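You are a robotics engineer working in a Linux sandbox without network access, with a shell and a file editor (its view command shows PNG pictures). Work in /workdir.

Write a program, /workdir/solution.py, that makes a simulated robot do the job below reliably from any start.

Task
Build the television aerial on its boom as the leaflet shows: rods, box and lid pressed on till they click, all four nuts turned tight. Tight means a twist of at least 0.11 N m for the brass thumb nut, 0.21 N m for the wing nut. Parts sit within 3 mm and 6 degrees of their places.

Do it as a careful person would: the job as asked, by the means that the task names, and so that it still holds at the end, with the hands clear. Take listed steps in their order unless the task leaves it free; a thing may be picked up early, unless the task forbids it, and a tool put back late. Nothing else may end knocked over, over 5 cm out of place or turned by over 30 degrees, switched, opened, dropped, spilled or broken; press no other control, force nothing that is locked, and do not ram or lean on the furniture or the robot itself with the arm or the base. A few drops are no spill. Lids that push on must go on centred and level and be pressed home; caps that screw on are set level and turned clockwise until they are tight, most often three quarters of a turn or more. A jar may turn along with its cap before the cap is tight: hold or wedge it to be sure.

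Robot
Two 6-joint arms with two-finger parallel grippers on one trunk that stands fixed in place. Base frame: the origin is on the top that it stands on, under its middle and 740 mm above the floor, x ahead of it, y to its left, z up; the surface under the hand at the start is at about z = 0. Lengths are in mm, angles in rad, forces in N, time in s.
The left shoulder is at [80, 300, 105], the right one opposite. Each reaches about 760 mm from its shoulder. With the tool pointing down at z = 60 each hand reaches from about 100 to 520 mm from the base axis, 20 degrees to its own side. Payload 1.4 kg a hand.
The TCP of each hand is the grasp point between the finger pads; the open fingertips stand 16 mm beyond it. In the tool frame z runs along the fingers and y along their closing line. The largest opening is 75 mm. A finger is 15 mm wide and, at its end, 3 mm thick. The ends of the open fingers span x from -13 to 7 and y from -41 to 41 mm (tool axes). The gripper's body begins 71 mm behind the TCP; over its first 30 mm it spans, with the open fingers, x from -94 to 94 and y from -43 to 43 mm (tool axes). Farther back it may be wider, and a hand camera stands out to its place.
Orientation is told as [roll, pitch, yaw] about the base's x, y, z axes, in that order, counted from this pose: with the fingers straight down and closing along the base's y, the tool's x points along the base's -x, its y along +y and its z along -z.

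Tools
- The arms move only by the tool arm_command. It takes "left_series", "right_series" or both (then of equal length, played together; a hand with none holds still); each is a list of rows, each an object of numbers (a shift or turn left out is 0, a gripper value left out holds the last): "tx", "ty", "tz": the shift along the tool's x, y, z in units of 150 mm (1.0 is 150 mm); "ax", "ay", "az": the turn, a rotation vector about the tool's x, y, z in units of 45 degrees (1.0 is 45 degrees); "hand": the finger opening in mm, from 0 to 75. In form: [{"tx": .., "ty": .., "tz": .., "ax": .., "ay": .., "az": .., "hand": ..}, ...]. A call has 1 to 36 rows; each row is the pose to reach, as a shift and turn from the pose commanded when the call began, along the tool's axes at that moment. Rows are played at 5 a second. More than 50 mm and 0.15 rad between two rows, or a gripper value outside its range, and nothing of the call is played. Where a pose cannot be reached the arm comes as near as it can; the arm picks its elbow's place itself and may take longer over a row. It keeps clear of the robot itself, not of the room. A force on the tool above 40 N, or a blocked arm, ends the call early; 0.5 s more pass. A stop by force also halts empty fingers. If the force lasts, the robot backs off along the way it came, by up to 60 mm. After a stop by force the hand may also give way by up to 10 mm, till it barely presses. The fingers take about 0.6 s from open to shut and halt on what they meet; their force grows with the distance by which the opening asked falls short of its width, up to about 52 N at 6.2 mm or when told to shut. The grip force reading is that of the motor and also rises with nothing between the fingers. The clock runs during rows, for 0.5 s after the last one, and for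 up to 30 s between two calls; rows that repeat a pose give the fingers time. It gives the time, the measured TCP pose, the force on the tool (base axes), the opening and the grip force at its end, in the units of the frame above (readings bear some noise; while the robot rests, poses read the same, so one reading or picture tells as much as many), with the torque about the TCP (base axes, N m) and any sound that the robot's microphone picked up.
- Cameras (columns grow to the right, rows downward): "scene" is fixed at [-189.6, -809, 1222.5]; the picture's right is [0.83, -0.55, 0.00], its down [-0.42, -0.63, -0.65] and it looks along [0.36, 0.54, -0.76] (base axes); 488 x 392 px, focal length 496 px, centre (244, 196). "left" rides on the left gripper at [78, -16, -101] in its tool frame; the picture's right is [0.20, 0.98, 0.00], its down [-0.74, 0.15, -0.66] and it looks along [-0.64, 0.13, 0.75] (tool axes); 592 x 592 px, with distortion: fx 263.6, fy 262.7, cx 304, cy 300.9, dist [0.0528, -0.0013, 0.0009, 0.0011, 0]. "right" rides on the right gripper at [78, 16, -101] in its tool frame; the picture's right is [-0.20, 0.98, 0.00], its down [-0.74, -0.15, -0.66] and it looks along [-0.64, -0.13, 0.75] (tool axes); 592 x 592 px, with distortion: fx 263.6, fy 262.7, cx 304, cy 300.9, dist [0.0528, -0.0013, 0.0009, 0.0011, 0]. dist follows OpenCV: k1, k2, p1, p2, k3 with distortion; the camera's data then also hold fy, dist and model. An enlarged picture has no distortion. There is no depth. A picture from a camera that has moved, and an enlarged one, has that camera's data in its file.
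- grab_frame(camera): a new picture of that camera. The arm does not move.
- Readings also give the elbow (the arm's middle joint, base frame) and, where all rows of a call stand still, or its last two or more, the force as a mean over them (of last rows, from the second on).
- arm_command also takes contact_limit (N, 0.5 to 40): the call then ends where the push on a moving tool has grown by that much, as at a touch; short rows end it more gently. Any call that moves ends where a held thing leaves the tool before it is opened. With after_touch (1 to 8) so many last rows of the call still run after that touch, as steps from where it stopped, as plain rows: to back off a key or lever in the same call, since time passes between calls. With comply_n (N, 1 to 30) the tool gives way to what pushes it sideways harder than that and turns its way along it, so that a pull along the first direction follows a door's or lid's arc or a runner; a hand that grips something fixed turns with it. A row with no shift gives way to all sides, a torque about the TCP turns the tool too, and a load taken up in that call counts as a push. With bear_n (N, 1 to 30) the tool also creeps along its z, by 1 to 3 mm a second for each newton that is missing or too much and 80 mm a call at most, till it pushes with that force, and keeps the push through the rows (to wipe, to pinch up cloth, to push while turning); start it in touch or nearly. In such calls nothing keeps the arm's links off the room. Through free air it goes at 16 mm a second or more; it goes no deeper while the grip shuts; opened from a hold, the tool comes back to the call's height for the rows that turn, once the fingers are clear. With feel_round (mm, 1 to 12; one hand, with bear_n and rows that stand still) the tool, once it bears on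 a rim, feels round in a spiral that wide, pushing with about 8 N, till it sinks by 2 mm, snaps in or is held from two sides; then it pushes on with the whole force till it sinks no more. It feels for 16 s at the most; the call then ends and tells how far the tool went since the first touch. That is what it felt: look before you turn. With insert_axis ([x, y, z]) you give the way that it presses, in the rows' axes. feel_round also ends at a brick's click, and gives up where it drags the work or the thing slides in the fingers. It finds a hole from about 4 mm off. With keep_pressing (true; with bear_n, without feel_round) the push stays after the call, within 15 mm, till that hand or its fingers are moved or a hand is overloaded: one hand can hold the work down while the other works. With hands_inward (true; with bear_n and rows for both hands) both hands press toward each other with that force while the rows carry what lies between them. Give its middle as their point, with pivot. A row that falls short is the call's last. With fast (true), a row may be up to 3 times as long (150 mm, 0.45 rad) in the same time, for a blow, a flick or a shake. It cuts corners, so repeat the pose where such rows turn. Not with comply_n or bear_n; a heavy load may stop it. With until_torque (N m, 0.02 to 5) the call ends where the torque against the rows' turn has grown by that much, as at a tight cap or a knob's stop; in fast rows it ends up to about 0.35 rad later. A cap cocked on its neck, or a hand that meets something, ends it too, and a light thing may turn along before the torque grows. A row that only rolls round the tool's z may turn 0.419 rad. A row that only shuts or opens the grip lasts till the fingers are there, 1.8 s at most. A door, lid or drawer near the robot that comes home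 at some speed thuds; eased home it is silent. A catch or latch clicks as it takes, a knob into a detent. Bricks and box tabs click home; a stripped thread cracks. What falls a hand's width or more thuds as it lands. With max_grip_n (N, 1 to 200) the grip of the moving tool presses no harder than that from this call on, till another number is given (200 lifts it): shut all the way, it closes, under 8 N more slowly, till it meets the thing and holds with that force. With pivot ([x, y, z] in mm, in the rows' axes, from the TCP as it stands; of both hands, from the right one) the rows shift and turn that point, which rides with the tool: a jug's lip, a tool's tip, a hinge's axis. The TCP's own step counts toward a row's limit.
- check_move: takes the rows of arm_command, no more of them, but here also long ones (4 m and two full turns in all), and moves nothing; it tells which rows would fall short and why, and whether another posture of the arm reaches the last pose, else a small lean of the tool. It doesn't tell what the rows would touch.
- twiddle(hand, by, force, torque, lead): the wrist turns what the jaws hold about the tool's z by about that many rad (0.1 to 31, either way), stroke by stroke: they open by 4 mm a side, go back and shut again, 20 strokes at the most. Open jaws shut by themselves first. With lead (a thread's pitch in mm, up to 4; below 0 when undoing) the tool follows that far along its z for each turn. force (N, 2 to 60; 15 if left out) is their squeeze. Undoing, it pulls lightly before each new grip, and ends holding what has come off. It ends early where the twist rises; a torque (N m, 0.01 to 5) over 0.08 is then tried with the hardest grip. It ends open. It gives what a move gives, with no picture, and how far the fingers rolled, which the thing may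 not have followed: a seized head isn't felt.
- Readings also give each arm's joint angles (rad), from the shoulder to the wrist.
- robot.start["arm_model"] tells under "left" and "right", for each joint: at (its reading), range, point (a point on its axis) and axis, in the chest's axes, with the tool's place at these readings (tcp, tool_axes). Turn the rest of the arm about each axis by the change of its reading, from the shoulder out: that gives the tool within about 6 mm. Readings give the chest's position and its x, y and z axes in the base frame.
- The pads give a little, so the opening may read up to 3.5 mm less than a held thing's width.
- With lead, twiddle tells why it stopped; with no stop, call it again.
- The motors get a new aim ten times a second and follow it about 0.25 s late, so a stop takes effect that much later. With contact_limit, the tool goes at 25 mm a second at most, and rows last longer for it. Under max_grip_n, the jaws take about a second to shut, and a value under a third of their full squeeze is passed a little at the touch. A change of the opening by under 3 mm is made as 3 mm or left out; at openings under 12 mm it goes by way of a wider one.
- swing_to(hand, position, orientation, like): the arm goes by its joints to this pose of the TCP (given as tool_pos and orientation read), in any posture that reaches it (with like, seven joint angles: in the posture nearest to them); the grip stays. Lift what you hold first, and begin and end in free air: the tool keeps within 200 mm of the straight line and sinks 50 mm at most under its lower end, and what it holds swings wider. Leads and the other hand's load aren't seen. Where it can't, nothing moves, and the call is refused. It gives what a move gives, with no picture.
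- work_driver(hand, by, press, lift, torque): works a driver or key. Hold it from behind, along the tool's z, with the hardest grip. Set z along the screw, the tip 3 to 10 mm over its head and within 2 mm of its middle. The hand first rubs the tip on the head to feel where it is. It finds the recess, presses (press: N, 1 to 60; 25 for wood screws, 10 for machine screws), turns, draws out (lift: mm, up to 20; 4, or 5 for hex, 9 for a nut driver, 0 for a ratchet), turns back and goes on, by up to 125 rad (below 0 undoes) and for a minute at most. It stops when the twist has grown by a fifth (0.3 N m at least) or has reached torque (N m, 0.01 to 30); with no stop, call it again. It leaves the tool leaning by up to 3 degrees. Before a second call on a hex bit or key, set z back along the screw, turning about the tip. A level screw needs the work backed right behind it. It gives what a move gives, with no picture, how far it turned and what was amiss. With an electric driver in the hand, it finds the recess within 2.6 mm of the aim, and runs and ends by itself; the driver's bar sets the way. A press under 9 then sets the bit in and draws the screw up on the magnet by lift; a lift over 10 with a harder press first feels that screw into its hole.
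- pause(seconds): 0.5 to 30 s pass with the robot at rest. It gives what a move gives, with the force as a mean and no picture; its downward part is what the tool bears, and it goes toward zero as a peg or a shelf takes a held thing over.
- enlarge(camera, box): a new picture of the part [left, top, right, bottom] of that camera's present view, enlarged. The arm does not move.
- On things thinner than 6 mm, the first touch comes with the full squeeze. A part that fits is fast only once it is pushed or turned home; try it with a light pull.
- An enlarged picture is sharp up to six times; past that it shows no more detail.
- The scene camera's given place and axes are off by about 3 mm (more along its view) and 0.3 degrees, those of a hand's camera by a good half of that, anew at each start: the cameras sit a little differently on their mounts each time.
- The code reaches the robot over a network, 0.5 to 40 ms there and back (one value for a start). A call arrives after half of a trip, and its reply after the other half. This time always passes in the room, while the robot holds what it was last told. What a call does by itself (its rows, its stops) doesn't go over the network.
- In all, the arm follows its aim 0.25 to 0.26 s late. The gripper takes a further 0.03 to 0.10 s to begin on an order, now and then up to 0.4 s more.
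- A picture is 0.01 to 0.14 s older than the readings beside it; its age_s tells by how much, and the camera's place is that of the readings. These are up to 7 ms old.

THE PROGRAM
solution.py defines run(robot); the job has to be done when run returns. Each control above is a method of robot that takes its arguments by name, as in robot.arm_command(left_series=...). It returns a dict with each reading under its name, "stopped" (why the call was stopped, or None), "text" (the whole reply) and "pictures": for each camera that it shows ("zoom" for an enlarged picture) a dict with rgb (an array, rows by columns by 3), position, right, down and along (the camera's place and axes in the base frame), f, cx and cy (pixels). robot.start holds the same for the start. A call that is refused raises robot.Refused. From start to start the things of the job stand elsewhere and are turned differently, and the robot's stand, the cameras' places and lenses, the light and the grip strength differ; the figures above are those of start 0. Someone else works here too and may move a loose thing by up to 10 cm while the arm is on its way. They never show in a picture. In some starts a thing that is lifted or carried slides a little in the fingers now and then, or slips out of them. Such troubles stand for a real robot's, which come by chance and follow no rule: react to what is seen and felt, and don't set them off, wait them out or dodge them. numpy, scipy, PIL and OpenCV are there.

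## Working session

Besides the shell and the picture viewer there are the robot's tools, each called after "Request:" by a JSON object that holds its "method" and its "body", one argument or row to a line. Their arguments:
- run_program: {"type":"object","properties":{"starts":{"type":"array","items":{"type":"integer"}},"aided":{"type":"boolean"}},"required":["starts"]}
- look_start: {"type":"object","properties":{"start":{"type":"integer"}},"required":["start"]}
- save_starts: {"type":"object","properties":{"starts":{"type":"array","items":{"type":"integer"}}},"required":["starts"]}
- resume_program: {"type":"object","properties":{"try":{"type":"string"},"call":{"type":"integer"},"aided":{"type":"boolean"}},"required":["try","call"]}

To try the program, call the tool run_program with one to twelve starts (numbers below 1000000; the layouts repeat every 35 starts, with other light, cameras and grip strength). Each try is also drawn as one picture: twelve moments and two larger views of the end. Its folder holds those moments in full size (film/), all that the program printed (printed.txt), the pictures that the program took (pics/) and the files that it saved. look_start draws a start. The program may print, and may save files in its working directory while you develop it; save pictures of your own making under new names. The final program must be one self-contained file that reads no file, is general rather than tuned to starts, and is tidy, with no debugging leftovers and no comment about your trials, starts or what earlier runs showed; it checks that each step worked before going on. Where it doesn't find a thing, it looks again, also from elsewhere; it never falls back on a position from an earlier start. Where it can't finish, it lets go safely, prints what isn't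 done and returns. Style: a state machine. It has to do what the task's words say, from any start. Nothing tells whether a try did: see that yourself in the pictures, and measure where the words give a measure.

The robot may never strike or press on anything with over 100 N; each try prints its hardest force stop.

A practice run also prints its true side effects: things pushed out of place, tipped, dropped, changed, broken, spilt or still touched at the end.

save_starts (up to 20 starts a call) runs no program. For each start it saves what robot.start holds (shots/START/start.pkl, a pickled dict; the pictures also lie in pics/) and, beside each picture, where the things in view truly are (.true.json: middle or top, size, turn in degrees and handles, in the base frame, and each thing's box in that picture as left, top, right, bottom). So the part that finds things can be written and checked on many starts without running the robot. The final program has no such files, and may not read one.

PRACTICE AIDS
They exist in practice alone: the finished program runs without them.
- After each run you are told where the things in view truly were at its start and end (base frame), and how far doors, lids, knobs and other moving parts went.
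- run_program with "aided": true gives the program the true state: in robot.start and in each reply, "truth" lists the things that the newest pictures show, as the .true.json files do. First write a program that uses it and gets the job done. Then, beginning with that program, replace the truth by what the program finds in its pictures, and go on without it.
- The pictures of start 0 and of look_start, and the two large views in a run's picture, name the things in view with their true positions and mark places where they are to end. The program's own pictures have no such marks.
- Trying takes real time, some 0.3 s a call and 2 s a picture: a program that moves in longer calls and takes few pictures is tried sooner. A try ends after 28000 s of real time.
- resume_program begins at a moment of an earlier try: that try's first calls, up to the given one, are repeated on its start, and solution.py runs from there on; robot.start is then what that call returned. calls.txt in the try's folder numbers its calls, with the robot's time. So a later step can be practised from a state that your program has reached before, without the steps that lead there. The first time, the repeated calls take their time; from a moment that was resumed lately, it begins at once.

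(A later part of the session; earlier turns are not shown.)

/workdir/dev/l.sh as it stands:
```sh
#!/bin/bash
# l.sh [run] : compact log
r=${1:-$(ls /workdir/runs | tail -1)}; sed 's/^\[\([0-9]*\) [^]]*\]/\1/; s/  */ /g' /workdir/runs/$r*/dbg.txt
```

Request:
{"method": "resume_program", "body": {
  "try": "023_start0",
  "call": 216,
  "aided": true
}}

```text
start 0: the program crashed; ended at 1173 s after 390 calls; force stops 0; side effects: none; picture: runs/027_start0/film.png
truly, at the start (base frame, mm): folded dipole middle [476.0, 504.0, 11.0], turned -149.0 degrees; matching board middle [478.0, 52.0, 7.0], turned -87.0 degrees; mast clamp block middle [227.0, 440.0, 11.0], turned 176.0 degrees; mast clamp strap middle [687.0, 407.0, 8.0], turned 54.0 degrees; short aerial rod middle [195.0, -409.0, 8.0], turned 138.0 degrees; short aerial rod middle [196.0, -222.0, 8.0], turned -12.0 degrees; short aerial rod middle [444.0, -271.0, 8.0], turned 22.0 degrees; short aerial rod middle [582.0, -336.0, 8.0], turned 149.0 degrees; short aerial rod middle [331.0, -394.0, 8.0], turned 36.0 degrees; short aerial rod middle [587.0, -437.0, 8.0], turned -104.0 degrees; short aerial rod middle [184.0, 0.0, 8.0], turned -176.0 degrees; short aerial rod middle [416.0, -127.0, 8.0], turned -11.0 degrees; long reflector rod middle [160.0, 204.0, 8.0], turned -6.0 degrees; junction box base middle [457.0, 291.0, 19.0], turned -83.0 degrees; brass thumb nut middle [484.0, -77.0, 9.0], turned 167.0 degrees; junction box lid middle [494.0, 162.0, 18.0], turned 69.0 degrees
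truly, at the end (base frame, mm): folded dipole middle [476.0, 504.0, 11.0], turned -149.0 degrees; matching board middle [478.0, 52.0, 7.0], turned -87.0 degrees; mast clamp block middle [330.0, 258.0, 42.0], turned 90.0 degrees; mast clamp strap middle [330.0, 258.0, 61.0], turned -90.0 degrees; short aerial rod middle [444.0, -271.0, 8.0], turned 22.0 degrees; short aerial rod middle [582.0, -336.0, 8.0], turned 149.0 degrees; short aerial rod middle [331.0, -394.0, 8.0], turned 36.0 degrees; short aerial rod middle [587.0, -437.0, 8.0], turned -104.0 degrees; short aerial rod middle [184.0, 0.0, 8.0], turned -176.0 degrees; short aerial rod middle [416.0, -127.0, 8.0], turned -11.0 degrees; long reflector rod middle [160.0, 204.0, 8.0], turned -6.0 degrees; junction box base middle [457.0, 291.0, 19.0], turned -83.0 degrees; brass thumb nut middle [258.0, -124.0, 9.0], turned -39.0 degrees; junction box lid middle [494.0, 162.0, 18.0], turned 69.0 degrees; aerial boom middle [330.0, 21.0, 46.0], turned -90.0 degrees; tuner module middle [287.0, -658.0, 31.0], turned -90.0 degrees
Traceback (most recent call last):
  File "solution.py", line 2358, in run
    mount(cell,seat,ft);ft=None
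    ~~~~~^^^^^^^^^^^^^^
  File "solution.py", line 2340, in mount
    ft=ft or fetch(cell,seat);arm,load=ft.arm,ft.load;save_ft(ft,'held_'+seat.kind.name);ft.enter();seat.part=part=load.part
             ~~~~~^^^^^^^^^^^
  File "solution.py", line 2304, in fetch
    load=cell.pick(part,h)
  File "solution.py", line 1970, in pick
    raise Trouble(f"the fingers met something at the {part.kind.name}")
<run_path>.Trouble: the fingers met something at the box base
```

```bash
cd /workdir && dev/l.sh | grep -v " held\| guide\| settled\|hold.follow\| steer"| cut -c1-190 | head -150
```

```text
230 dip 13 -> [ 0.01 -0.03 18.64 -0.56 1.96 0.81] p [338.8 283.6 104.2] F [-0.1 1.3 3.3] aim-m [-1. 17. 9. -7. -1. 2.] gap 28.9
232 dip 21 -> [-0.39 -0.3 20.67 -0.48 1.37 0.81] p [338.8 283.6 106.2] F [0.2 0.2 0. ] aim-m [-0. 1. -1. 2. 1. 3.] gap 28.9
234 dip 13 -> [-0.21 -0.73 15.59 -0.77 2.48 0.84] p [339.2 283. 101. ] F [-1.3 -0.2 1.8] aim-m [-0. 11. 2. -0. 5. -1.] gap 28.9
239 wind 3.90 None z 62.8 roll 1.87 M 0.01 F [ 1.7 -0.4 2.6]
243 regrip (30.0, 0.065) 0.84 [ 0.02 -0.4 0.01 0.18 0.35 3.91] z 62.3 gap 29.1 {'centre': [330.0, 283.0, 73.0], 'yaw': -28.0, 'tilt': 0, 'foot_top_z': [62.0, 84.0]}
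245 wind 3.25 None z 61.7 roll 1.92 M -0.01 F [0.4 0.2 1.9]
253 regrip (30.0, 0.065) 0.82 [-0.79 0.73 0.02 0.23 0.07 3.5 ] z 62.1 gap 29.1 {'centre': [331.0, 283.0, 73.0], 'yaw': 146.0, 'tilt': 1, 'foot_top_z': [62.0, 84.0]}
255 wind 3.12 None z 61.6 roll 1.90 M 0.03 F [-0.4 0.6 2. ]
259 regrip (30.0, 0.065) 0.83 [-1.13 -0.15 0.01 0.19 0.32 3.22] z 61.5 gap 29.1 {'centre': [331.0, 283.0, 72.0], 'yaw': -32.0, 'tilt': 1, 'foot_top_z': [61.0, 84.0]}
261 wind 3.12 None z 61.0 roll 1.87 M 0.02 F [ 0.5 -1.6 2.2]
268 regrip (30.0, 0.065) 0.82 [-1.01 -1.18 0.56 -0.14 0.23 3.72] z 60.9 gap 29.1 {'centre': [331.0, 283.0, 72.0], 'yaw': 150.0, 'tilt': 1, 'foot_top_z': [61.0, 83.0]}
270 wind 3.12 None z 60.4 roll 1.83 M -0.01 F [ 0. -0.2 3.1]
281 regrip (30.0, 0.065) 0.82 [-1.19 -0.31 1.35 -0.12 0.44 3.57] z 60.5 gap 29.1 {'centre': [331.0, 283.0, 71.0], 'yaw': -29.0, 'tilt': 1, 'foot_top_z': [60.0, 83.0]}
283 wind 3.25 None z 60.0 roll 1.93 M -0.04 F [-1.9 1.2 1.7]
292 regrip (30.0, 0.065) 0.8 [-0.82 -0.57 0.51 0.07 0.28 3.74] z 60.2 gap 29.1 {'centre': [331.0, 283.0, 71.0], 'yaw': 146.0, 'tilt': 0, 'foot_top_z': [60.0, 82.0]}
294 wind 3.12 None z 59.7 roll 1.89 M 0.06 F [-2. -0.2 1.2]
306 regrip (30.0, 0.065) 0.8 [ 2.18 -3.42 -0.1 -1. -0.55 3.77] z 59.6 gap 29.1 {'centre': [328.0, 283.0, 71.0], 'yaw': -32.0, 'tilt': 3, 'foot_top_z': [59.0, 82.0]}
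308 wind 3.12 None z 59.1 roll 1.84 M -0.01 F [-2.5 -1.5 2. ]
319 regrip (30.0, 0.065) 0.8 [ 0.07 -1.94 -0.42 -0.18 -0.02 3.98] z 59.1 gap 29.1 {'centre': [330.0, 283.0, 70.0], 'yaw': 151.0, 'tilt': 0, 'foot_top_z': [59.0, 81.0]}
321 wind 3.25 None z 58.6 roll 1.93 M 0.01 F [-0.3 0.3 0.2]
330 regrip (30.0, 0.065) 0.79 [-0.32 -0.79 -0.23 0.13 0. 4.06] z 58.7 gap 29.1 {'centre': [331.0, 283.0, 69.0], 'yaw': -34.0, 'tilt': 0, 'foot_top_z': [58.0, 80.0]}
332 wind 3.12 None z 58.2 roll 1.88 M -0.02 F [-0.6 -0.1 2.1]
343 regrip (30.0, 0.065) 0.77 [ 0.43 0.55 -0.16 0.17 -0.04 3.71] z 58.3 gap 29.1 {'centre': [330.0, 283.0, 69.0], 'yaw': 148.0, 'tilt': 1, 'foot_top_z': [58.0, 80.0]}
345 wind 3.12 None z 57.8 roll 1.84 M -0.03 F [-0.2 0.1 4.2]
356 regrip (30.0, 0.065) 0.77 [ 0.99 0.62 -0.39 0.06 -0. 3.89] z 57.9 gap 29.1 {'centre': [329.0, 283.0, 68.0], 'yaw': -29.0, 'tilt': 1, 'foot_top_z': [57.0, 80.0]}
357 ! arm_command stopped in row 32 (left hand): the torque grew by the amount asked; the commanded pose is now the measured one {'stopped in row 32 (left hand)': 'the torque grew by the amo
357 wind 3.25 stopped in row 32 (left hand): the torque grew by the amount asked; the commanded pose is now the measured one z 57.6 roll 1.04 M -0.01 F [-2. -0.2 0. ]
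369 regrip (200, 0.13) 0.86 [ 0.04 0.76 0.12 0.09 -0.08 7.4 ] z 56.9 gap 28.7 {'centre': [330.0, 283.0, 68.0], 'yaw': -163.0, 'tilt': 0, 'foot_top_z': [57.0, 79.0]}
384 tighten 0.41 [0.17, 0.2, 0.22, 0.27, 0.24, 0.34, 0.33, 0.38, 0.32, 0.29, 0.35, 0.38, 0.36, 0.48]
384 MOUNTED wing nut [ 1.06 0.2 0.21 0.67 0.31 -33.85]
387 TRUE {'centre': [330.0, 283.0, 68.0], 'yaw': 166.0, 'tilt': 0, 'foot_top_z': [57.0, 79.0]}
387 PLAN wing nut [ 498. -120. 6.] left w 30 cost 0.01 tool z [ 0.27 -0.64 -0.72] mounts False
390 refind wing nut 0.67 moved [-0.14 -6.43 -2.3 0.13 0.15 0.85] vs rest [-2.45 0.23 0.4 ]
400 dest [250. 390. 2.] tilt 24
404 set down p [249.9 350.2 66.9] F [0.5 0.8 0.7] aim-m [ 1. 8. -8. 3. -1. 1.] gap 43.9
404 PLAN wing nut [250. 394. 9.] left w 30 cost 0.00 tool z [ 0. 0. -1.] mounts True
407 refind wing nut 0.7 moved [ 1.4 -5.4 0.12 0.52 0.28 -0.66] vs rest [0.12 0.52 0.28]
433 dip 13 -> [-1.33 0.44 12.61 0.84 2.25 0.36] p [339.2 229.5 99. ] F [-2. -1.3 -1.7] aim-m [-2. -1. 2. -4. -1. 1.] gap 28.9
438 wind 3.90 None z 62.4 roll 1.90 M 0.0 F [-1.1 0. 3.2]
448 regrip (30.0, 0.065) 0.86 [-0.53 0.39 -0.18 0.1 0.07 3.43] z 62.5 gap 29.1 {'centre': [331.0, 231.0, 73.0], 'yaw': -39.0, 'tilt': 1, 'foot_top_z': [62.0, 85.0]}
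450 wind 3.25 None z 62.0 roll 1.94 M 0.01 F [-0.2 -0.3 2.2]
459 regrip (30.0, 0.065) 0.84 [ 0. 0.42 -0.95 0.22 -0.09 3.67] z 62.0 gap 29.1 {'centre': [330.0, 231.0, 73.0], 'yaw': 135.0, 'tilt': 1, 'foot_top_z': [62.0, 84.0]}
461 wind 3.12 None z 61.5 roll 1.91 M 0.04 F [-0.6 -0.5 2. ]
472 regrip (30.0, 0.065) 0.84 [ 2.18 0.9 0.36 0.38 -0.46 4.07] z 61.4 gap 29.1 {'centre': [328.0, 231.0, 72.0], 'yaw': -43.0, 'tilt': 2, 'foot_top_z': [61.0, 84.0]}
474 wind 3.12 None z 60.9 roll 1.87 M -0.04 F [-1.8 -0.8 2.3]
485 regrip (30.0, 0.065) 0.85 [ 2.2 1.76 0.44 0.55 -0.45 3.81] z 61.3 gap 29.1 {'centre': [328.0, 231.0, 72.0], 'yaw': 139.0, 'tilt': 2, 'foot_top_z': [61.0, 84.0]}
487 wind 3.12 None z 60.8 roll 1.83 M 0.02 F [-1.5 -0.2 2.3]
494 regrip (30.0, 0.065) 0.86 [-0.25 0.23 -0.51 0.08 -0.05 3.6 ] z 60.7 gap 29.1 {'centre': [330.0, 231.0, 71.0], 'yaw': -38.0, 'tilt': 0, 'foot_top_z': [60.0, 82.0]}
496 wind 3.25 None z 60.1 roll 1.93 M 0.01 F [-0.1 0.6 0.7]
506 regrip (30.0, 0.065) 0.84 [-0.95 1.01 0.62 0.17 0.15 3.6 ] z 59.6 gap 29.1 {'centre': [331.0, 231.0, 71.0], 'yaw': 136.0, 'tilt': 1, 'foot_top_z': [60.0, 82.0]}
508 wind 3.12 None z 59.1 roll 1.89 M -0.02 F [0.4 0.6 3.8]
520 regrip (30.0, 0.065) 0.85 [ 0.31 -0.06 0.49 0.15 -0. 3.91] z 59.4 gap 29.1 {'centre': [330.0, 231.0, 70.0], 'yaw': -42.0, 'tilt': 0, 'foot_top_z': [59.0, 81.0]}
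522 wind 3.12 None z 58.9 roll 1.85 M 0.01 F [ 0.7 -1.1 3.4]
531 regrip (30.0, 0.065) 0.86 [ 0.62 -0.37 -0.72 0.18 -0.06 4.05] z 59.2 gap 29.1 {'centre': [329.0, 231.0, 70.0], 'yaw': 140.0, 'tilt': 1, 'foot_top_z': [59.0, 81.0]}
533 wind 3.12 None z 58.7 roll 1.82 M -0.02 F [-1.3 -0.8 1.5]
543 regrip (30.0, 0.065) 0.85 [-0.32 -0.4 -0.64 -0.03 -0.08 3.93] z 58.6 gap 29.1 {'centre': [331.0, 231.0, 69.0], 'yaw': -38.0, 'tilt': 1, 'foot_top_z': [58.0, 81.0]}
545 wind 3.25 None z 58.0 roll 1.92 M 0.04 F [-1.4 0. 2.2]
555 regrip (30.0, 0.065) 0.81 [-0.7 -0.38 1.11 -0.19 0.17 3.96] z 58.3 gap 29.1 {'centre': [331.0, 231.0, 69.0], 'yaw': 136.0, 'tilt': 0, 'foot_top_z': [58.0, 80.0]}
557 wind 3.12 None z 57.8 roll 1.88 M 0.02 F [-0.6 -0.7 2. ]
569 regrip (30.0, 0.065) 0.81 [ 0.65 0.45 -0.67 0.29 -0.05 3.87] z 58.0 gap 28.9 {'centre': [329.0, 231.0, 68.0], 'yaw': -41.0, 'tilt': 1, 'foot_top_z': [57.0, 80.0]}
570 ! arm_command stopped in row 34 (left hand): the torque grew by the amount asked; the commanded pose is now the measured one {'stopped in row 34 (left hand)': 'the torque grew by the amo
570 wind 3.12 stopped in row 34 (left hand): the torque grew by the amount asked; the commanded pose is now the measured one z 57.6 roll 1.10 M -0.03 F [-0.9 0.2 -0.4]
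582 regrip (200, 0.13) 0.83 [-0.53 -0.46 1.28 0.13 0.12 7.77] z 57.4 gap 28.7 {'centre': [330.0, 231.0, 68.0], 'yaw': -176.0, 'tilt': 1, 'foot_top_z': [57.0, 79.0]}
595 tighten 0.41 [0.18, 0.18, 0.21, 0.23, 0.33, 0.34, 0.32, 0.25, 0.27, 0.37, 0.43, 0.42]
595 MOUNTED wing nut [ 0.92 2.05 1.2 -0.24 -0.49 -30.19]
598 TRUE {'centre': [330.0, 231.0, 68.0], 'yaw': 157.0, 'tilt': 0, 'foot_top_z': [57.0, 79.0]}
598 PLAN box base [464. 291. 15.] left w 35.6 cost 0.47 tool z [-0.01 -0. -1. ] mounts True
601 refind box base 0.78 moved [ 3.55 -4.35 -0.7 -0.08 -0.24 -0.36] vs rest [-1.78 -0.25 0.37]
```

```bash
cd /workdir && ls && wc -l src/*.py && cat dev/l.sh && dev/l.sh 027 | tail -25 | cut -c1-220
```

```text
dev
pics
runs
shots
solution.py
src
start0
summary.py
v
   215 src/a_geom.py
   146 src/b_shapes.py
   269 src/c_vision.py
   261 src/d_arm.py
   127 src/e_room.py
   139 src/f_calib.py
   194 src/g_parts.py
   218 src/h_cell.py
   308 src/i_grasp.py
   132 src/j_hands.py
   122 src/k_mount.py
    99 src/l_screw.py
  2230 total
#!/bin/bash
# l.sh [run] : compact log
r=${1:-$(ls /workdir/runs | tail -1)}; sed 's/^\[\([0-9]*\) [^]]*\]/\1/; s/  */ /g' /workdir/runs/$r*/dbg.txt
520 regrip (30.0, 0.065) 0.85 [ 0.31 -0.06 0.49 0.15 -0. 3.91] z 59.4 gap 29.1 {'centre': [330.0, 231.0, 70.0], 'yaw': -42.0, 'tilt': 0, 'foot_top_z': [59.0, 81.0]}
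522 wind 3.12 None z 58.9 roll 1.85 M 0.01 F [ 0.7 -1.1 3.4]
530 settled [-0.23 0.68 -0.72 -0.1 0.15 0.32] F [0.3 0.1 0.9]
531 regrip (30.0, 0.065) 0.86 [ 0.62 -0.37 -0.72 0.18 -0.06 4.05] z 59.2 gap 29.1 {'centre': [329.0, 231.0, 70.0], 'yaw': 140.0, 'tilt': 1, 'foot_top_z': [59.0, 81.0]}
533 wind 3.12 None z 58.7 roll 1.82 M -0.02 F [-1.3 -0.8 1.5]
542 settled [ 0.5 0.12 -0.64 0.07 0.04 0.21] F [0. 2. 0.4]
543 regrip (30.0, 0.065) 0.85 [-0.32 -0.4 -0.64 -0.03 -0.08 3.93] z 58.6 gap 29.1 {'centre': [331.0, 231.0, 69.0], 'yaw': -38.0, 'tilt': 1, 'foot_top_z': [58.0, 81.0]}
545 wind 3.25 None z 58.0 roll 1.92 M 0.04 F [-1.4 0. 2.2]
554 settled [ 0.94 -0.18 1.09 0.02 -0.32 0.12] F [-1.6 0.4 0.4]
555 regrip (30.0, 0.065) 0.81 [-0.7 -0.38 1.11 -0.19 0.17 3.96] z 58.3 gap 29.1 {'centre': [331.0, 231.0, 69.0], 'yaw': 136.0, 'tilt': 0, 'foot_top_z': [58.0, 80.0]}
557 wind 3.12 None z 57.8 roll 1.88 M 0.02 F [-0.6 -0.7 2. ]
568 settled [-0.79 0.09 -0.67 -0.2 0.22 0.14] F [-0.1 -0.3 -0.3]
569 regrip (30.0, 0.065) 0.81 [ 0.65 0.45 -0.67 0.29 -0.05 3.87] z 58.0 gap 28.9 {'centre': [329.0, 231.0, 68.0], 'yaw': -41.0, 'tilt': 1, 'foot_top_z': [57.0, 80.0]}
570 ! arm_command stopped in row 34 (left hand): the torque grew by the amount asked; the commanded pose is now the measured one {'stopped in row 34 (left hand)': 'the torque grew by the amount asked; the commanded pose 
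570 wind 3.12 stopped in row 34 (left hand): the torque grew by the amount asked; the commanded pose is now the measured one z 57.6 roll 1.10 M -0.03 F [-0.9 0.2 -0.4]
581 settled [ 0.14 0.53 1.36 -0.11 -0.04 0.33] F [-0.9 -0.1 0.8]
582 regrip (200, 0.13) 0.83 [-0.53 -0.46 1.28 0.13 0.12 7.77] z 57.4 gap 28.7 {'centre': [330.0, 231.0, 68.0], 'yaw': -176.0, 'tilt': 1, 'foot_top_z': [57.0, 79.0]}
595 tighten 0.41 [0.18, 0.18, 0.21, 0.23, 0.33, 0.34, 0.32, 0.25, 0.27, 0.37, 0.43, 0.42]
595 MOUNTED wing nut [ 0.92 2.05 1.2 -0.24 -0.49 -30.19]
598 TRUE {'centre': [330.0, 231.0, 68.0], 'yaw': 157.0, 'tilt': 0, 'foot_top_z': [57.0, 79.0]}
598 PLAN box base [464. 291. 15.] left w 35.6 cost 0.47 tool z [-0.01 -0. -1. ] mounts True
601 refind box base 0.78 moved [ 3.55 -4.35 -0.7 -0.08 -0.24 -0.36] vs rest [-1.78 -0.25 0.37]
601 hold.follow [ 3.55 -4.35 -0.7 -0.08 -0.24 -0.36] floor -1.9 score 0.83
603 hold.follow [-0.31 3.4 -0.61 0.8 1.15 0.4 ] floor -2.9 score 0.89
606 settled [-2.79 -0.32 -3.02 0.06 0.52 -0.15] F [ 3.9 -0.2 1.4]
```

```bash
cd /workdir && cat src/a_geom.py src/b_shapes.py
```

```text
import functools
import itertools
import math
from dataclasses import dataclass, field

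import cv2
import numpy as np
from scipy.spatial import ConvexHull
from scipy.spatial.transform import Rotation

# ---------------------------------------------------------------------------
# Rigid motions (4 x 4 matrices, mm and rad)
# ---------------------------------------------------------------------------

X, Y, Z = np.eye(3)
DEG = math.pi / 180
DOWN = np.diag([-1.0, 1.0, -1.0])          # tool axes at orientation [0, 0, 0]


def norm(v):
    return math.sqrt(float(np.dot(v, v)))


def unit(v):
    return np.asarray(v, float) / max(norm(v), 1e-12)


def cross(a, b):
    return np.array([a[1] * b[2] - a[2] * b[1], a[2] * b[0] - a[0] * b[2], a[0] * b[1] - a[1] * b[0]])


def rot(v):
    """Rotation matrix of a rotation vector."""
    return cv2.Rodrigues(np.array(v, float))[0]


def rotvec(R):
    return Rotation.from_matrix(R).as_rotvec()


def pose(p=(0, 0, 0), R=None):
    T = np.eye(4)
    T[:3, 3] = p
    if R is not None:
        T[:3, :3] = R
    return T


def shift(x, y, z):
    return pose((x, y, z))


def turn(axis, angle):
    return pose(R=rot(np.asarray(axis, float) * angle))


def inv(T):
    return pose(-T[:3, :3].T @ T[:3, 3], T[:3, :3].T)


def carry(T, P):
    return np.asarray(P, float) @ T[:3, :3].T + T[:3, 3]


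def carry_all(poses, P):
    """The points, carried by each of a stack of poses."""
    return P @ poses[..., :3, :3].swapaxes(-1, -2) + poses[..., None, :3, 3]


def nudge(T, d):
    """T shifted by d[:3] and turned by d[3:] about its own origin, along the outer axes."""
    return pose(T[:3, 3] + d[:3], rot(d[3:]) @ T[:3, :3])


def gap(A, B):
    """The nudge that takes A to B."""
    return np.r_[B[:3, 3] - A[:3, 3], rotvec(B[:3, :3] @ A[:3, :3].T)]


def lever(arm):
    """Turns a nudge about one point into the same nudge about the point that lies arm beyond it."""
    M = np.eye(6)
    M[:3, 3:] = np.cross(np.eye(3), arm).T
    return M


def apart(A, B):
    """Distance and angle between two poses."""
    d = gap(A, B)
    return norm(d[:3]), norm(d[3:])


def angle_between(a, b):
    return math.atan2(norm(cross(a, b)), float(np.dot(a, b)))


def wrap(a):
    return (a + math.pi) % (2 * math.pi) - math.pi


# ---------------------------------------------------------------------------
# Shapes: unions of convex pieces, with the edges that a camera can see
# ---------------------------------------------------------------------------

class Piece:
    """A convex solid.  An edge is a row of: two ends, two face normals, a crease flag."""

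    def __init__(self, points, tone, along=None, creases=True):
        points = np.asarray(points, float)
        hull = ConvexHull(points)
        eq = hull.equations
        rows = []
        for i, (tri, beside) in enumerate(zip(hull.simplices, hull.neighbors)):
            for k, j in enumerate(beside):
                bend = eq[i, :3] @ eq[j, :3]
                a, b = points[np.delete(tri, k)]
                if j > i and bend < 0.99999 and (along is None or abs(unit(b - a) @ along) > 0.9):
                    rows.append(np.r_[a, b, eq[i, :3], eq[j, :3], creases and bend < 0.9])
        self.edges, self.tone, self.weight = np.array(rows), tone, 1.0
        self.points, self.triangles = points[hull.vertices], points[hull.simplices]
        self.planes, self.volume = np.unique(eq.round(5), axis=0), hull.volume
        self.centre = (points.min(0) + points.max(0)) / 2
        self.radius = np.linalg.norm(points - self.centre, axis=1).max()


class Rim:
    """The edge round an opening in a flat face."""

    def __init__(self, corners, normal, weight=1.0):
        n = np.tile(unit(normal), (len(corners), 1))
        self.edges = np.c_[corners, np.roll(corners, 1, 0), n, n, np.ones(len(corners))]
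        self.tone, self.weight, self.points = "hole", weight, None


def hole(centre, normal, radius, weight=1.5):
    return Rim(circle(centre, normal, radius, 16), normal, weight)


def circle(centre, normal, radius, n=20):
    normal = unit(normal)
    u = unit(cross(normal, X if abs(normal[0]) < 0.8 else Y))
    a = np.arange(n)[:, None] * 2 * math.pi / n
    return centre + radius * (1 + 3.3 / n ** 2) * (np.cos(a) * u + np.sin(a) * cross(normal, u))


def box(xs, ys, zs, tone, rounding=0.0):
    corners = np.array(list(itertools.product(sorted(xs), sorted(ys), sorted(zs))), float)
    if not rounding:
        return Piece(corners, tone)
    out = np.sign(corners - corners.mean(0))
    ways = [unit(w) for w in itertools.product((0, 1), repeat=3) if any(w)]
    return Piece([c + rounding * s * (1.03 * w - 1) for c, s in zip(corners, out) for w in ways],
                 tone, creases=False)


def tube(a, b, radius, tone, ends=True, end_radius=None):
    a, b = np.array(a, float), np.array(b, float)
    points = np.r_[circle(a, b - a, radius), circle(b, b - a, end_radius or radius)]
    return Piece(points, tone, None if ends else unit(b - a))


def prism(outline, axis, span, tone):
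    """A flat outline, given in the other two axes, drawn out along one axis."""
    return Piece([np.insert(np.array(p, float), axis, s) for p in outline for s in span], tone)


def weighted(weight, item):
    """The item, with its edges counting this much in a fit."""
    item.weight = weight
    return item


class Shape:
    def __init__(self, *items):
        self.pieces = [p for p in items if p.points is not None]
        self.edges = np.vstack([np.c_[p.edges, np.full(len(p.edges), p.weight)] for p in items])
        self.tones = np.concatenate([[p.tone] * len(p.edges) for p in items])
        self.points = np.vstack([p.points for p in self.pieces])
        self.centres = np.array([p.centre for p in self.pieces])
        self.radii = np.array([p.radius for p in self.pieces])
        self.radius = np.linalg.norm(self.points, axis=1).max()

    def hides(self, P, eye, margin=-0.06):
        """Which of the points P lie behind or inside the shape, seen from the eye."""
        hidden = np.zeros(len(P), bool)
        ray = eye - P
        length = np.einsum("ij,ij->i", ray, ray)
        for piece in self.pieces:
            to = piece.centre - P
            t = np.clip(np.einsum("ij,ij->i", to, ray) / length, 0, 1)
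            off = to - t[:, None] * ray
            near = np.flatnonzero(~hidden & (np.einsum("ij,ij->i", off, off) < (piece.radius + 1 + margin) ** 2))
            if len(near):
                height = P[near] @ piece.planes[:, :3].T + piece.planes[:, 3] - margin
                rate = ray[near] @ piece.planes[:, :3].T
                t = -height / np.where(np.abs(rate) < 1e-9, 1e-9, rate)
                enter = np.where(rate <= -1e-9, t, 0).max(1)
                hidden[near] = np.maximum(enter, 0) < np.where(rate > -1e-9, t, 1).min(1)
        return hidden

    def skin(self, spacing):
        """Points spread over the surface, about this far apart."""
        points, triangles = [self.points], np.vstack([p.triangles for p in self.pieces])
        steps = 1 + (1.5 * np.linalg.norm(triangles - np.roll(triangles, 1, 1), axis=2).max(1) / spacing).astype(int)
        for n in np.unique(steps):
            i, j = np.triu_indices(n + 1)
            points.append((np.c_[i, j - i, n - j] / n @ triangles[steps == n]).reshape(-1, 3))
        points = np.vstack(points)
        return points[np.unique(np.floor(points / spacing) @ (1e6, 1e3, 1), return_index=True)[1]]

    def distance(self, P):
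        """A lower bound of each point's distance from the shape (below 0 inside)."""
        return np.min([(P @ p.planes[:, :3].T + p.planes[:, 3]).max(1) for p in self.pieces], axis=0)


# ---------------------------------------------------------------------------
# The gripper, in the tool's frame
# ---------------------------------------------------------------------------

TIP = 15.0                                   # the fingertips, along the tool's z
CAMERA = {"left": pose((77.8, -16.1, -101.4), rot(np.array([-34.36, -27.96, 74.72]) * DEG)),
          "right": pose((77.8, 16.1, -101.4), rot(np.array([-29.5, -36.25, 96.8]) * DEG))}


def finger_pieces(opening):
    pieces = []
    for s in (1, -1):
        def section(z, xs, ys):
            return [(x, s * (opening / 2 + y), z) for x in xs for y in ys]

        pieces += [Piece(section(14.8, (5.5, -5.1), (0, 2.7)) + section(7.3, (6.1,), (0, 4))
                         + section(1.2, (-17.3,), (0,)) + section(-12.1, (5.9, -29.3), (0.8, 7.3)),
                         "black", creases=False),
                   Piece(section(-11.1, (5.9, -28.6), (0.8, 6.9)) + section(-51.2, (5.7, -64.8), (3.2, 23.9)),
                         "black", creases=False)]
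    return pieces


@functools.lru_cache(200)
def fingers(opening):
    """The two fingers, with only the edges that stand out against what lies behind them."""
    shape = Shape(*finger_pieces(opening))
    za, zb = shape.edges[:, 2], shape.edges[:, 5]
    keep = (np.abs(za - zb) > 0.01) | (za > 0)
    shape.edges, shape.tones = shape.edges[keep], shape.tones[keep]
    return shape


@functools.lru_cache(200)
def gripper(opening):
    """All of the hand that its camera can see."""
    half = opening / 2 + 26
    return Shape(*finger_pieces(opening), box((-95, 8), (-half, half), (-74, -63), "black"),
                 box((-90, 8), (-46, 46), (-92, -72), "black"), tube((-44, 0, -90), (-44, 0, -200), 31, "black"),
                 *[box((-68, 7), (s * (opening / 2 + 3), s * half), (-64, -50), "black") for s in (1, -1)])


@functools.lru_cache(200)
def hand_points(opening):
    """Points on the fingers, and on the rest of the hand with its camera and wrist."""
    rest = Shape(*gripper(opening).pieces[4:], tube((-44, 0, -125), (78, 0, -104), 8, "black"),
                 box((63, 93), (-31, 31), (-116, -86), "black"), box((-120, -10), (-35, 35), (-200, -135), "black"))
    return fingers(opening).skin(4), rest.skin(14)


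# ---------------------------------------------------------------------------
# The boom and the parts.  The boom's frame lies on the table under its middle, with y toward the
# clamp studs; each part's frame has the same axes once the part is in its place.
# ---------------------------------------------------------------------------

BOOM_TOP, STUD_TOP = 31.0, 75.0
STUDS = (261.5, 209.5)
REFLECTOR_HOLE, BOX_HOLE = 169.8, 91.0
ROD_HOLES = tuple(39.2 - 42.85 * k for k in range(8))
TERMINALS = (22.0, -22.0)
GLEAM = 1.5                                  # radius of the part of a bright tube that stands out against the wood


def boom_items(slender=0.5):
    """The boom in its cradle; the long edges, which tell nothing along the boom, count for less."""
    items = [weighted(slender, box((-7.5, 7.5), (-277.5, 277.5), (16, BOOM_TOP), "metal")),
             weighted(0.6 * slender, box((-23.6, 23.6), (-288, 288), (0, 7.4), "wood"))]
    for s in (1, -1):
        items.append(box((-14.6, 14.6), (s * 277.5, s * 287.3), (6, 25.5), "wood"))
        items += [box((s * 7.8, s * 19.8), (y - 6, y + 6), (6, 27.8), "wood") for y in (235.6, -25.1, -239.2)]
    for y in STUDS:
        items += [tube((0, y, 30), (0, y, 74), 2.7, "metal", ends=False),
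                  tube((0, y, 74), (0, y, STUD_TOP), 2.7, "metal", end_radius=1.7)]
    return items + [hole((0, y, BOOM_TOP), Z, 2.2, 4) for y in (REFLECTOR_HOLE, BOX_HOLE, *ROD_HOLES)]


def rod_shape(half, tone):
    items = [box((-12, 12), (-8, 8), (0, 16), tone, 1.9), tube((0, 0, 1), (0, 0, -4.9), 2.4, tone, ends=False),
             tube((0, 0, -4.9), (0, 0, -5.9), 2.4, tone, end_radius=1.4)]
    for s in (1, -1):
        items += [prism([(s * 7.8, 0), (s * 12, 0), (s * 12, -11), (s * 9.3, -11), (s * 7.8, -8)], 1, (-8, 8), tone),
                  weighted(0.3, tube((s * 11, 0, 5), (s * (half - 2.8), 0, 5), GLEAM, "metal", ends=False)),
                  weighted(1.5, tube((s * (half - 2.8), 0, 5), (s * (half + 2.8), 0, 5), 3.05, tone))]
    return Shape(*items)


def block_shape():
    items = []
    for s in (1, -1):
        items += [tube((0, s * 26, 0), (0, s * 26, 22), 10, "black"), hole((0, s * 26, 22), Z, 3.4),
                  prism([(0, 0), (s * 21, 0), (s * 21, 20), (s * 14, 20), (0, 7)], 0, (-9, 9), "black")]
    return Shape(*items)


def strap_shape():
    items = [prism([(-8, 16), (8, 16), (6.5, 12), (-6.5, 12)], 0, (-9, 9), "steel")]
    for s in (1, -1):
        items += [tube((0, s * 26, 0), (0, s * 26, 4), 10, "steel"), hole((0, s * 26, 4), Z, 3.4),
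                  prism([(s * 8, 16), (s * 6.5, 12), (s * 17, 0.3), (s * 19, 4)], 0, (-9, 9), "steel")]
    return Shape(*items)


def wing_nut_shape():
    wings = [prism([(s * 4.5, 2.5), (s * 15, 13), (s * 15, 22), (s * 9, 22), (s * 4.7, 11)], 1, (-1.5, 1.5), "steel")
             for s in (1, -1)]
    return Shape(tube((0, 0, 0), (0, 0, 9), 6, "steel"), hole((0, 0, 0), -Z, 4), hole((0, 0, 9), Z, 3), *wings)


def thumb_nut_shape():
    return Shape(tube((0, 0, 0), (0, 0, 17), 7, "brass"), hole((0, 0, 17), Z, 2.05), hole((0, 0, 0), -Z, 3))


def base_shape():
    items = [box((-38.5, 38.5), (-21.5, 21.5), (0, 2), "yellow"), box((-35, 35), (-17.8, 17.8), (0, 8.3), "yellow", 1.5)]
    for x in TERMINALS:
        items += [tube((x, 0, 8), (x, 0, 25), 1.9, "brass", ends=False),
                  tube((x, 0, 25), (x, 0, 26), 1.9, "brass", end_radius=1.1),
                  box((math.copysign(7.8, x), math.copysign(11.8, x)), (-15, 15), (-12, 0), "yellow")]
    return Shape(*items)


def dipole_shape():
    items = [box((-11.8, 11.8), (-6.9, 6.9), (0, 28), "black", 1.8)]
    for s in (1, -1):
        bend = [(s * (82.5 + 17.7 * math.sin(a)), 17.7 * (math.cos(a) - 1), 11.5) for a in np.linspace(0, math.pi, 8)]
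        path = [(s * 11, 0, 11.5), *bend, (s * 28, -35.4, 11.5)]
        items += [weighted(0.3, tube(a, b, GLEAM, "metal", ends=False)) for a, b in zip(path, path[1:])]
        items += [tube((s * 22, -35.4, 8.6), (s * 22, -35.4, 13.4), 6.8, "metal"), hole((s * 22, -35.4, 13.4), Z, 2.1)]
    return Shape(*items)


def board_shape():
    return Shape(box((-29, 29), (-11, 11), (0, 1.6), "green"), box((-6, 6), (-7.2, 7.2), (0.6, 13), "black", 2.8),
                 *[hole((x, 0, 1.6), Z, 2.5) for x in TERMINALS])


def lid_shape():
    mouth = np.array([(x, y, 0) for x, y in ((-36, -19), (36, -19), (36, 19), (-36, 19))])
    return Shape(box((-38.5, 38.5), (-21.5, 21.5), (0, 35), "yellow"), Rim(mouth, -Z))


BOOM = Shape(*boom_items())
STEP = Shape(box((-15, 65), (315, 377), (0, 6), "wood"), box((-15, 65), (315, 338), (5, 14), "wood"))
LEAFLET = Shape(prism([(0, 0), (3, 0), (145, 265), (142, 265)], 1, (-212, 212), "white"))
```

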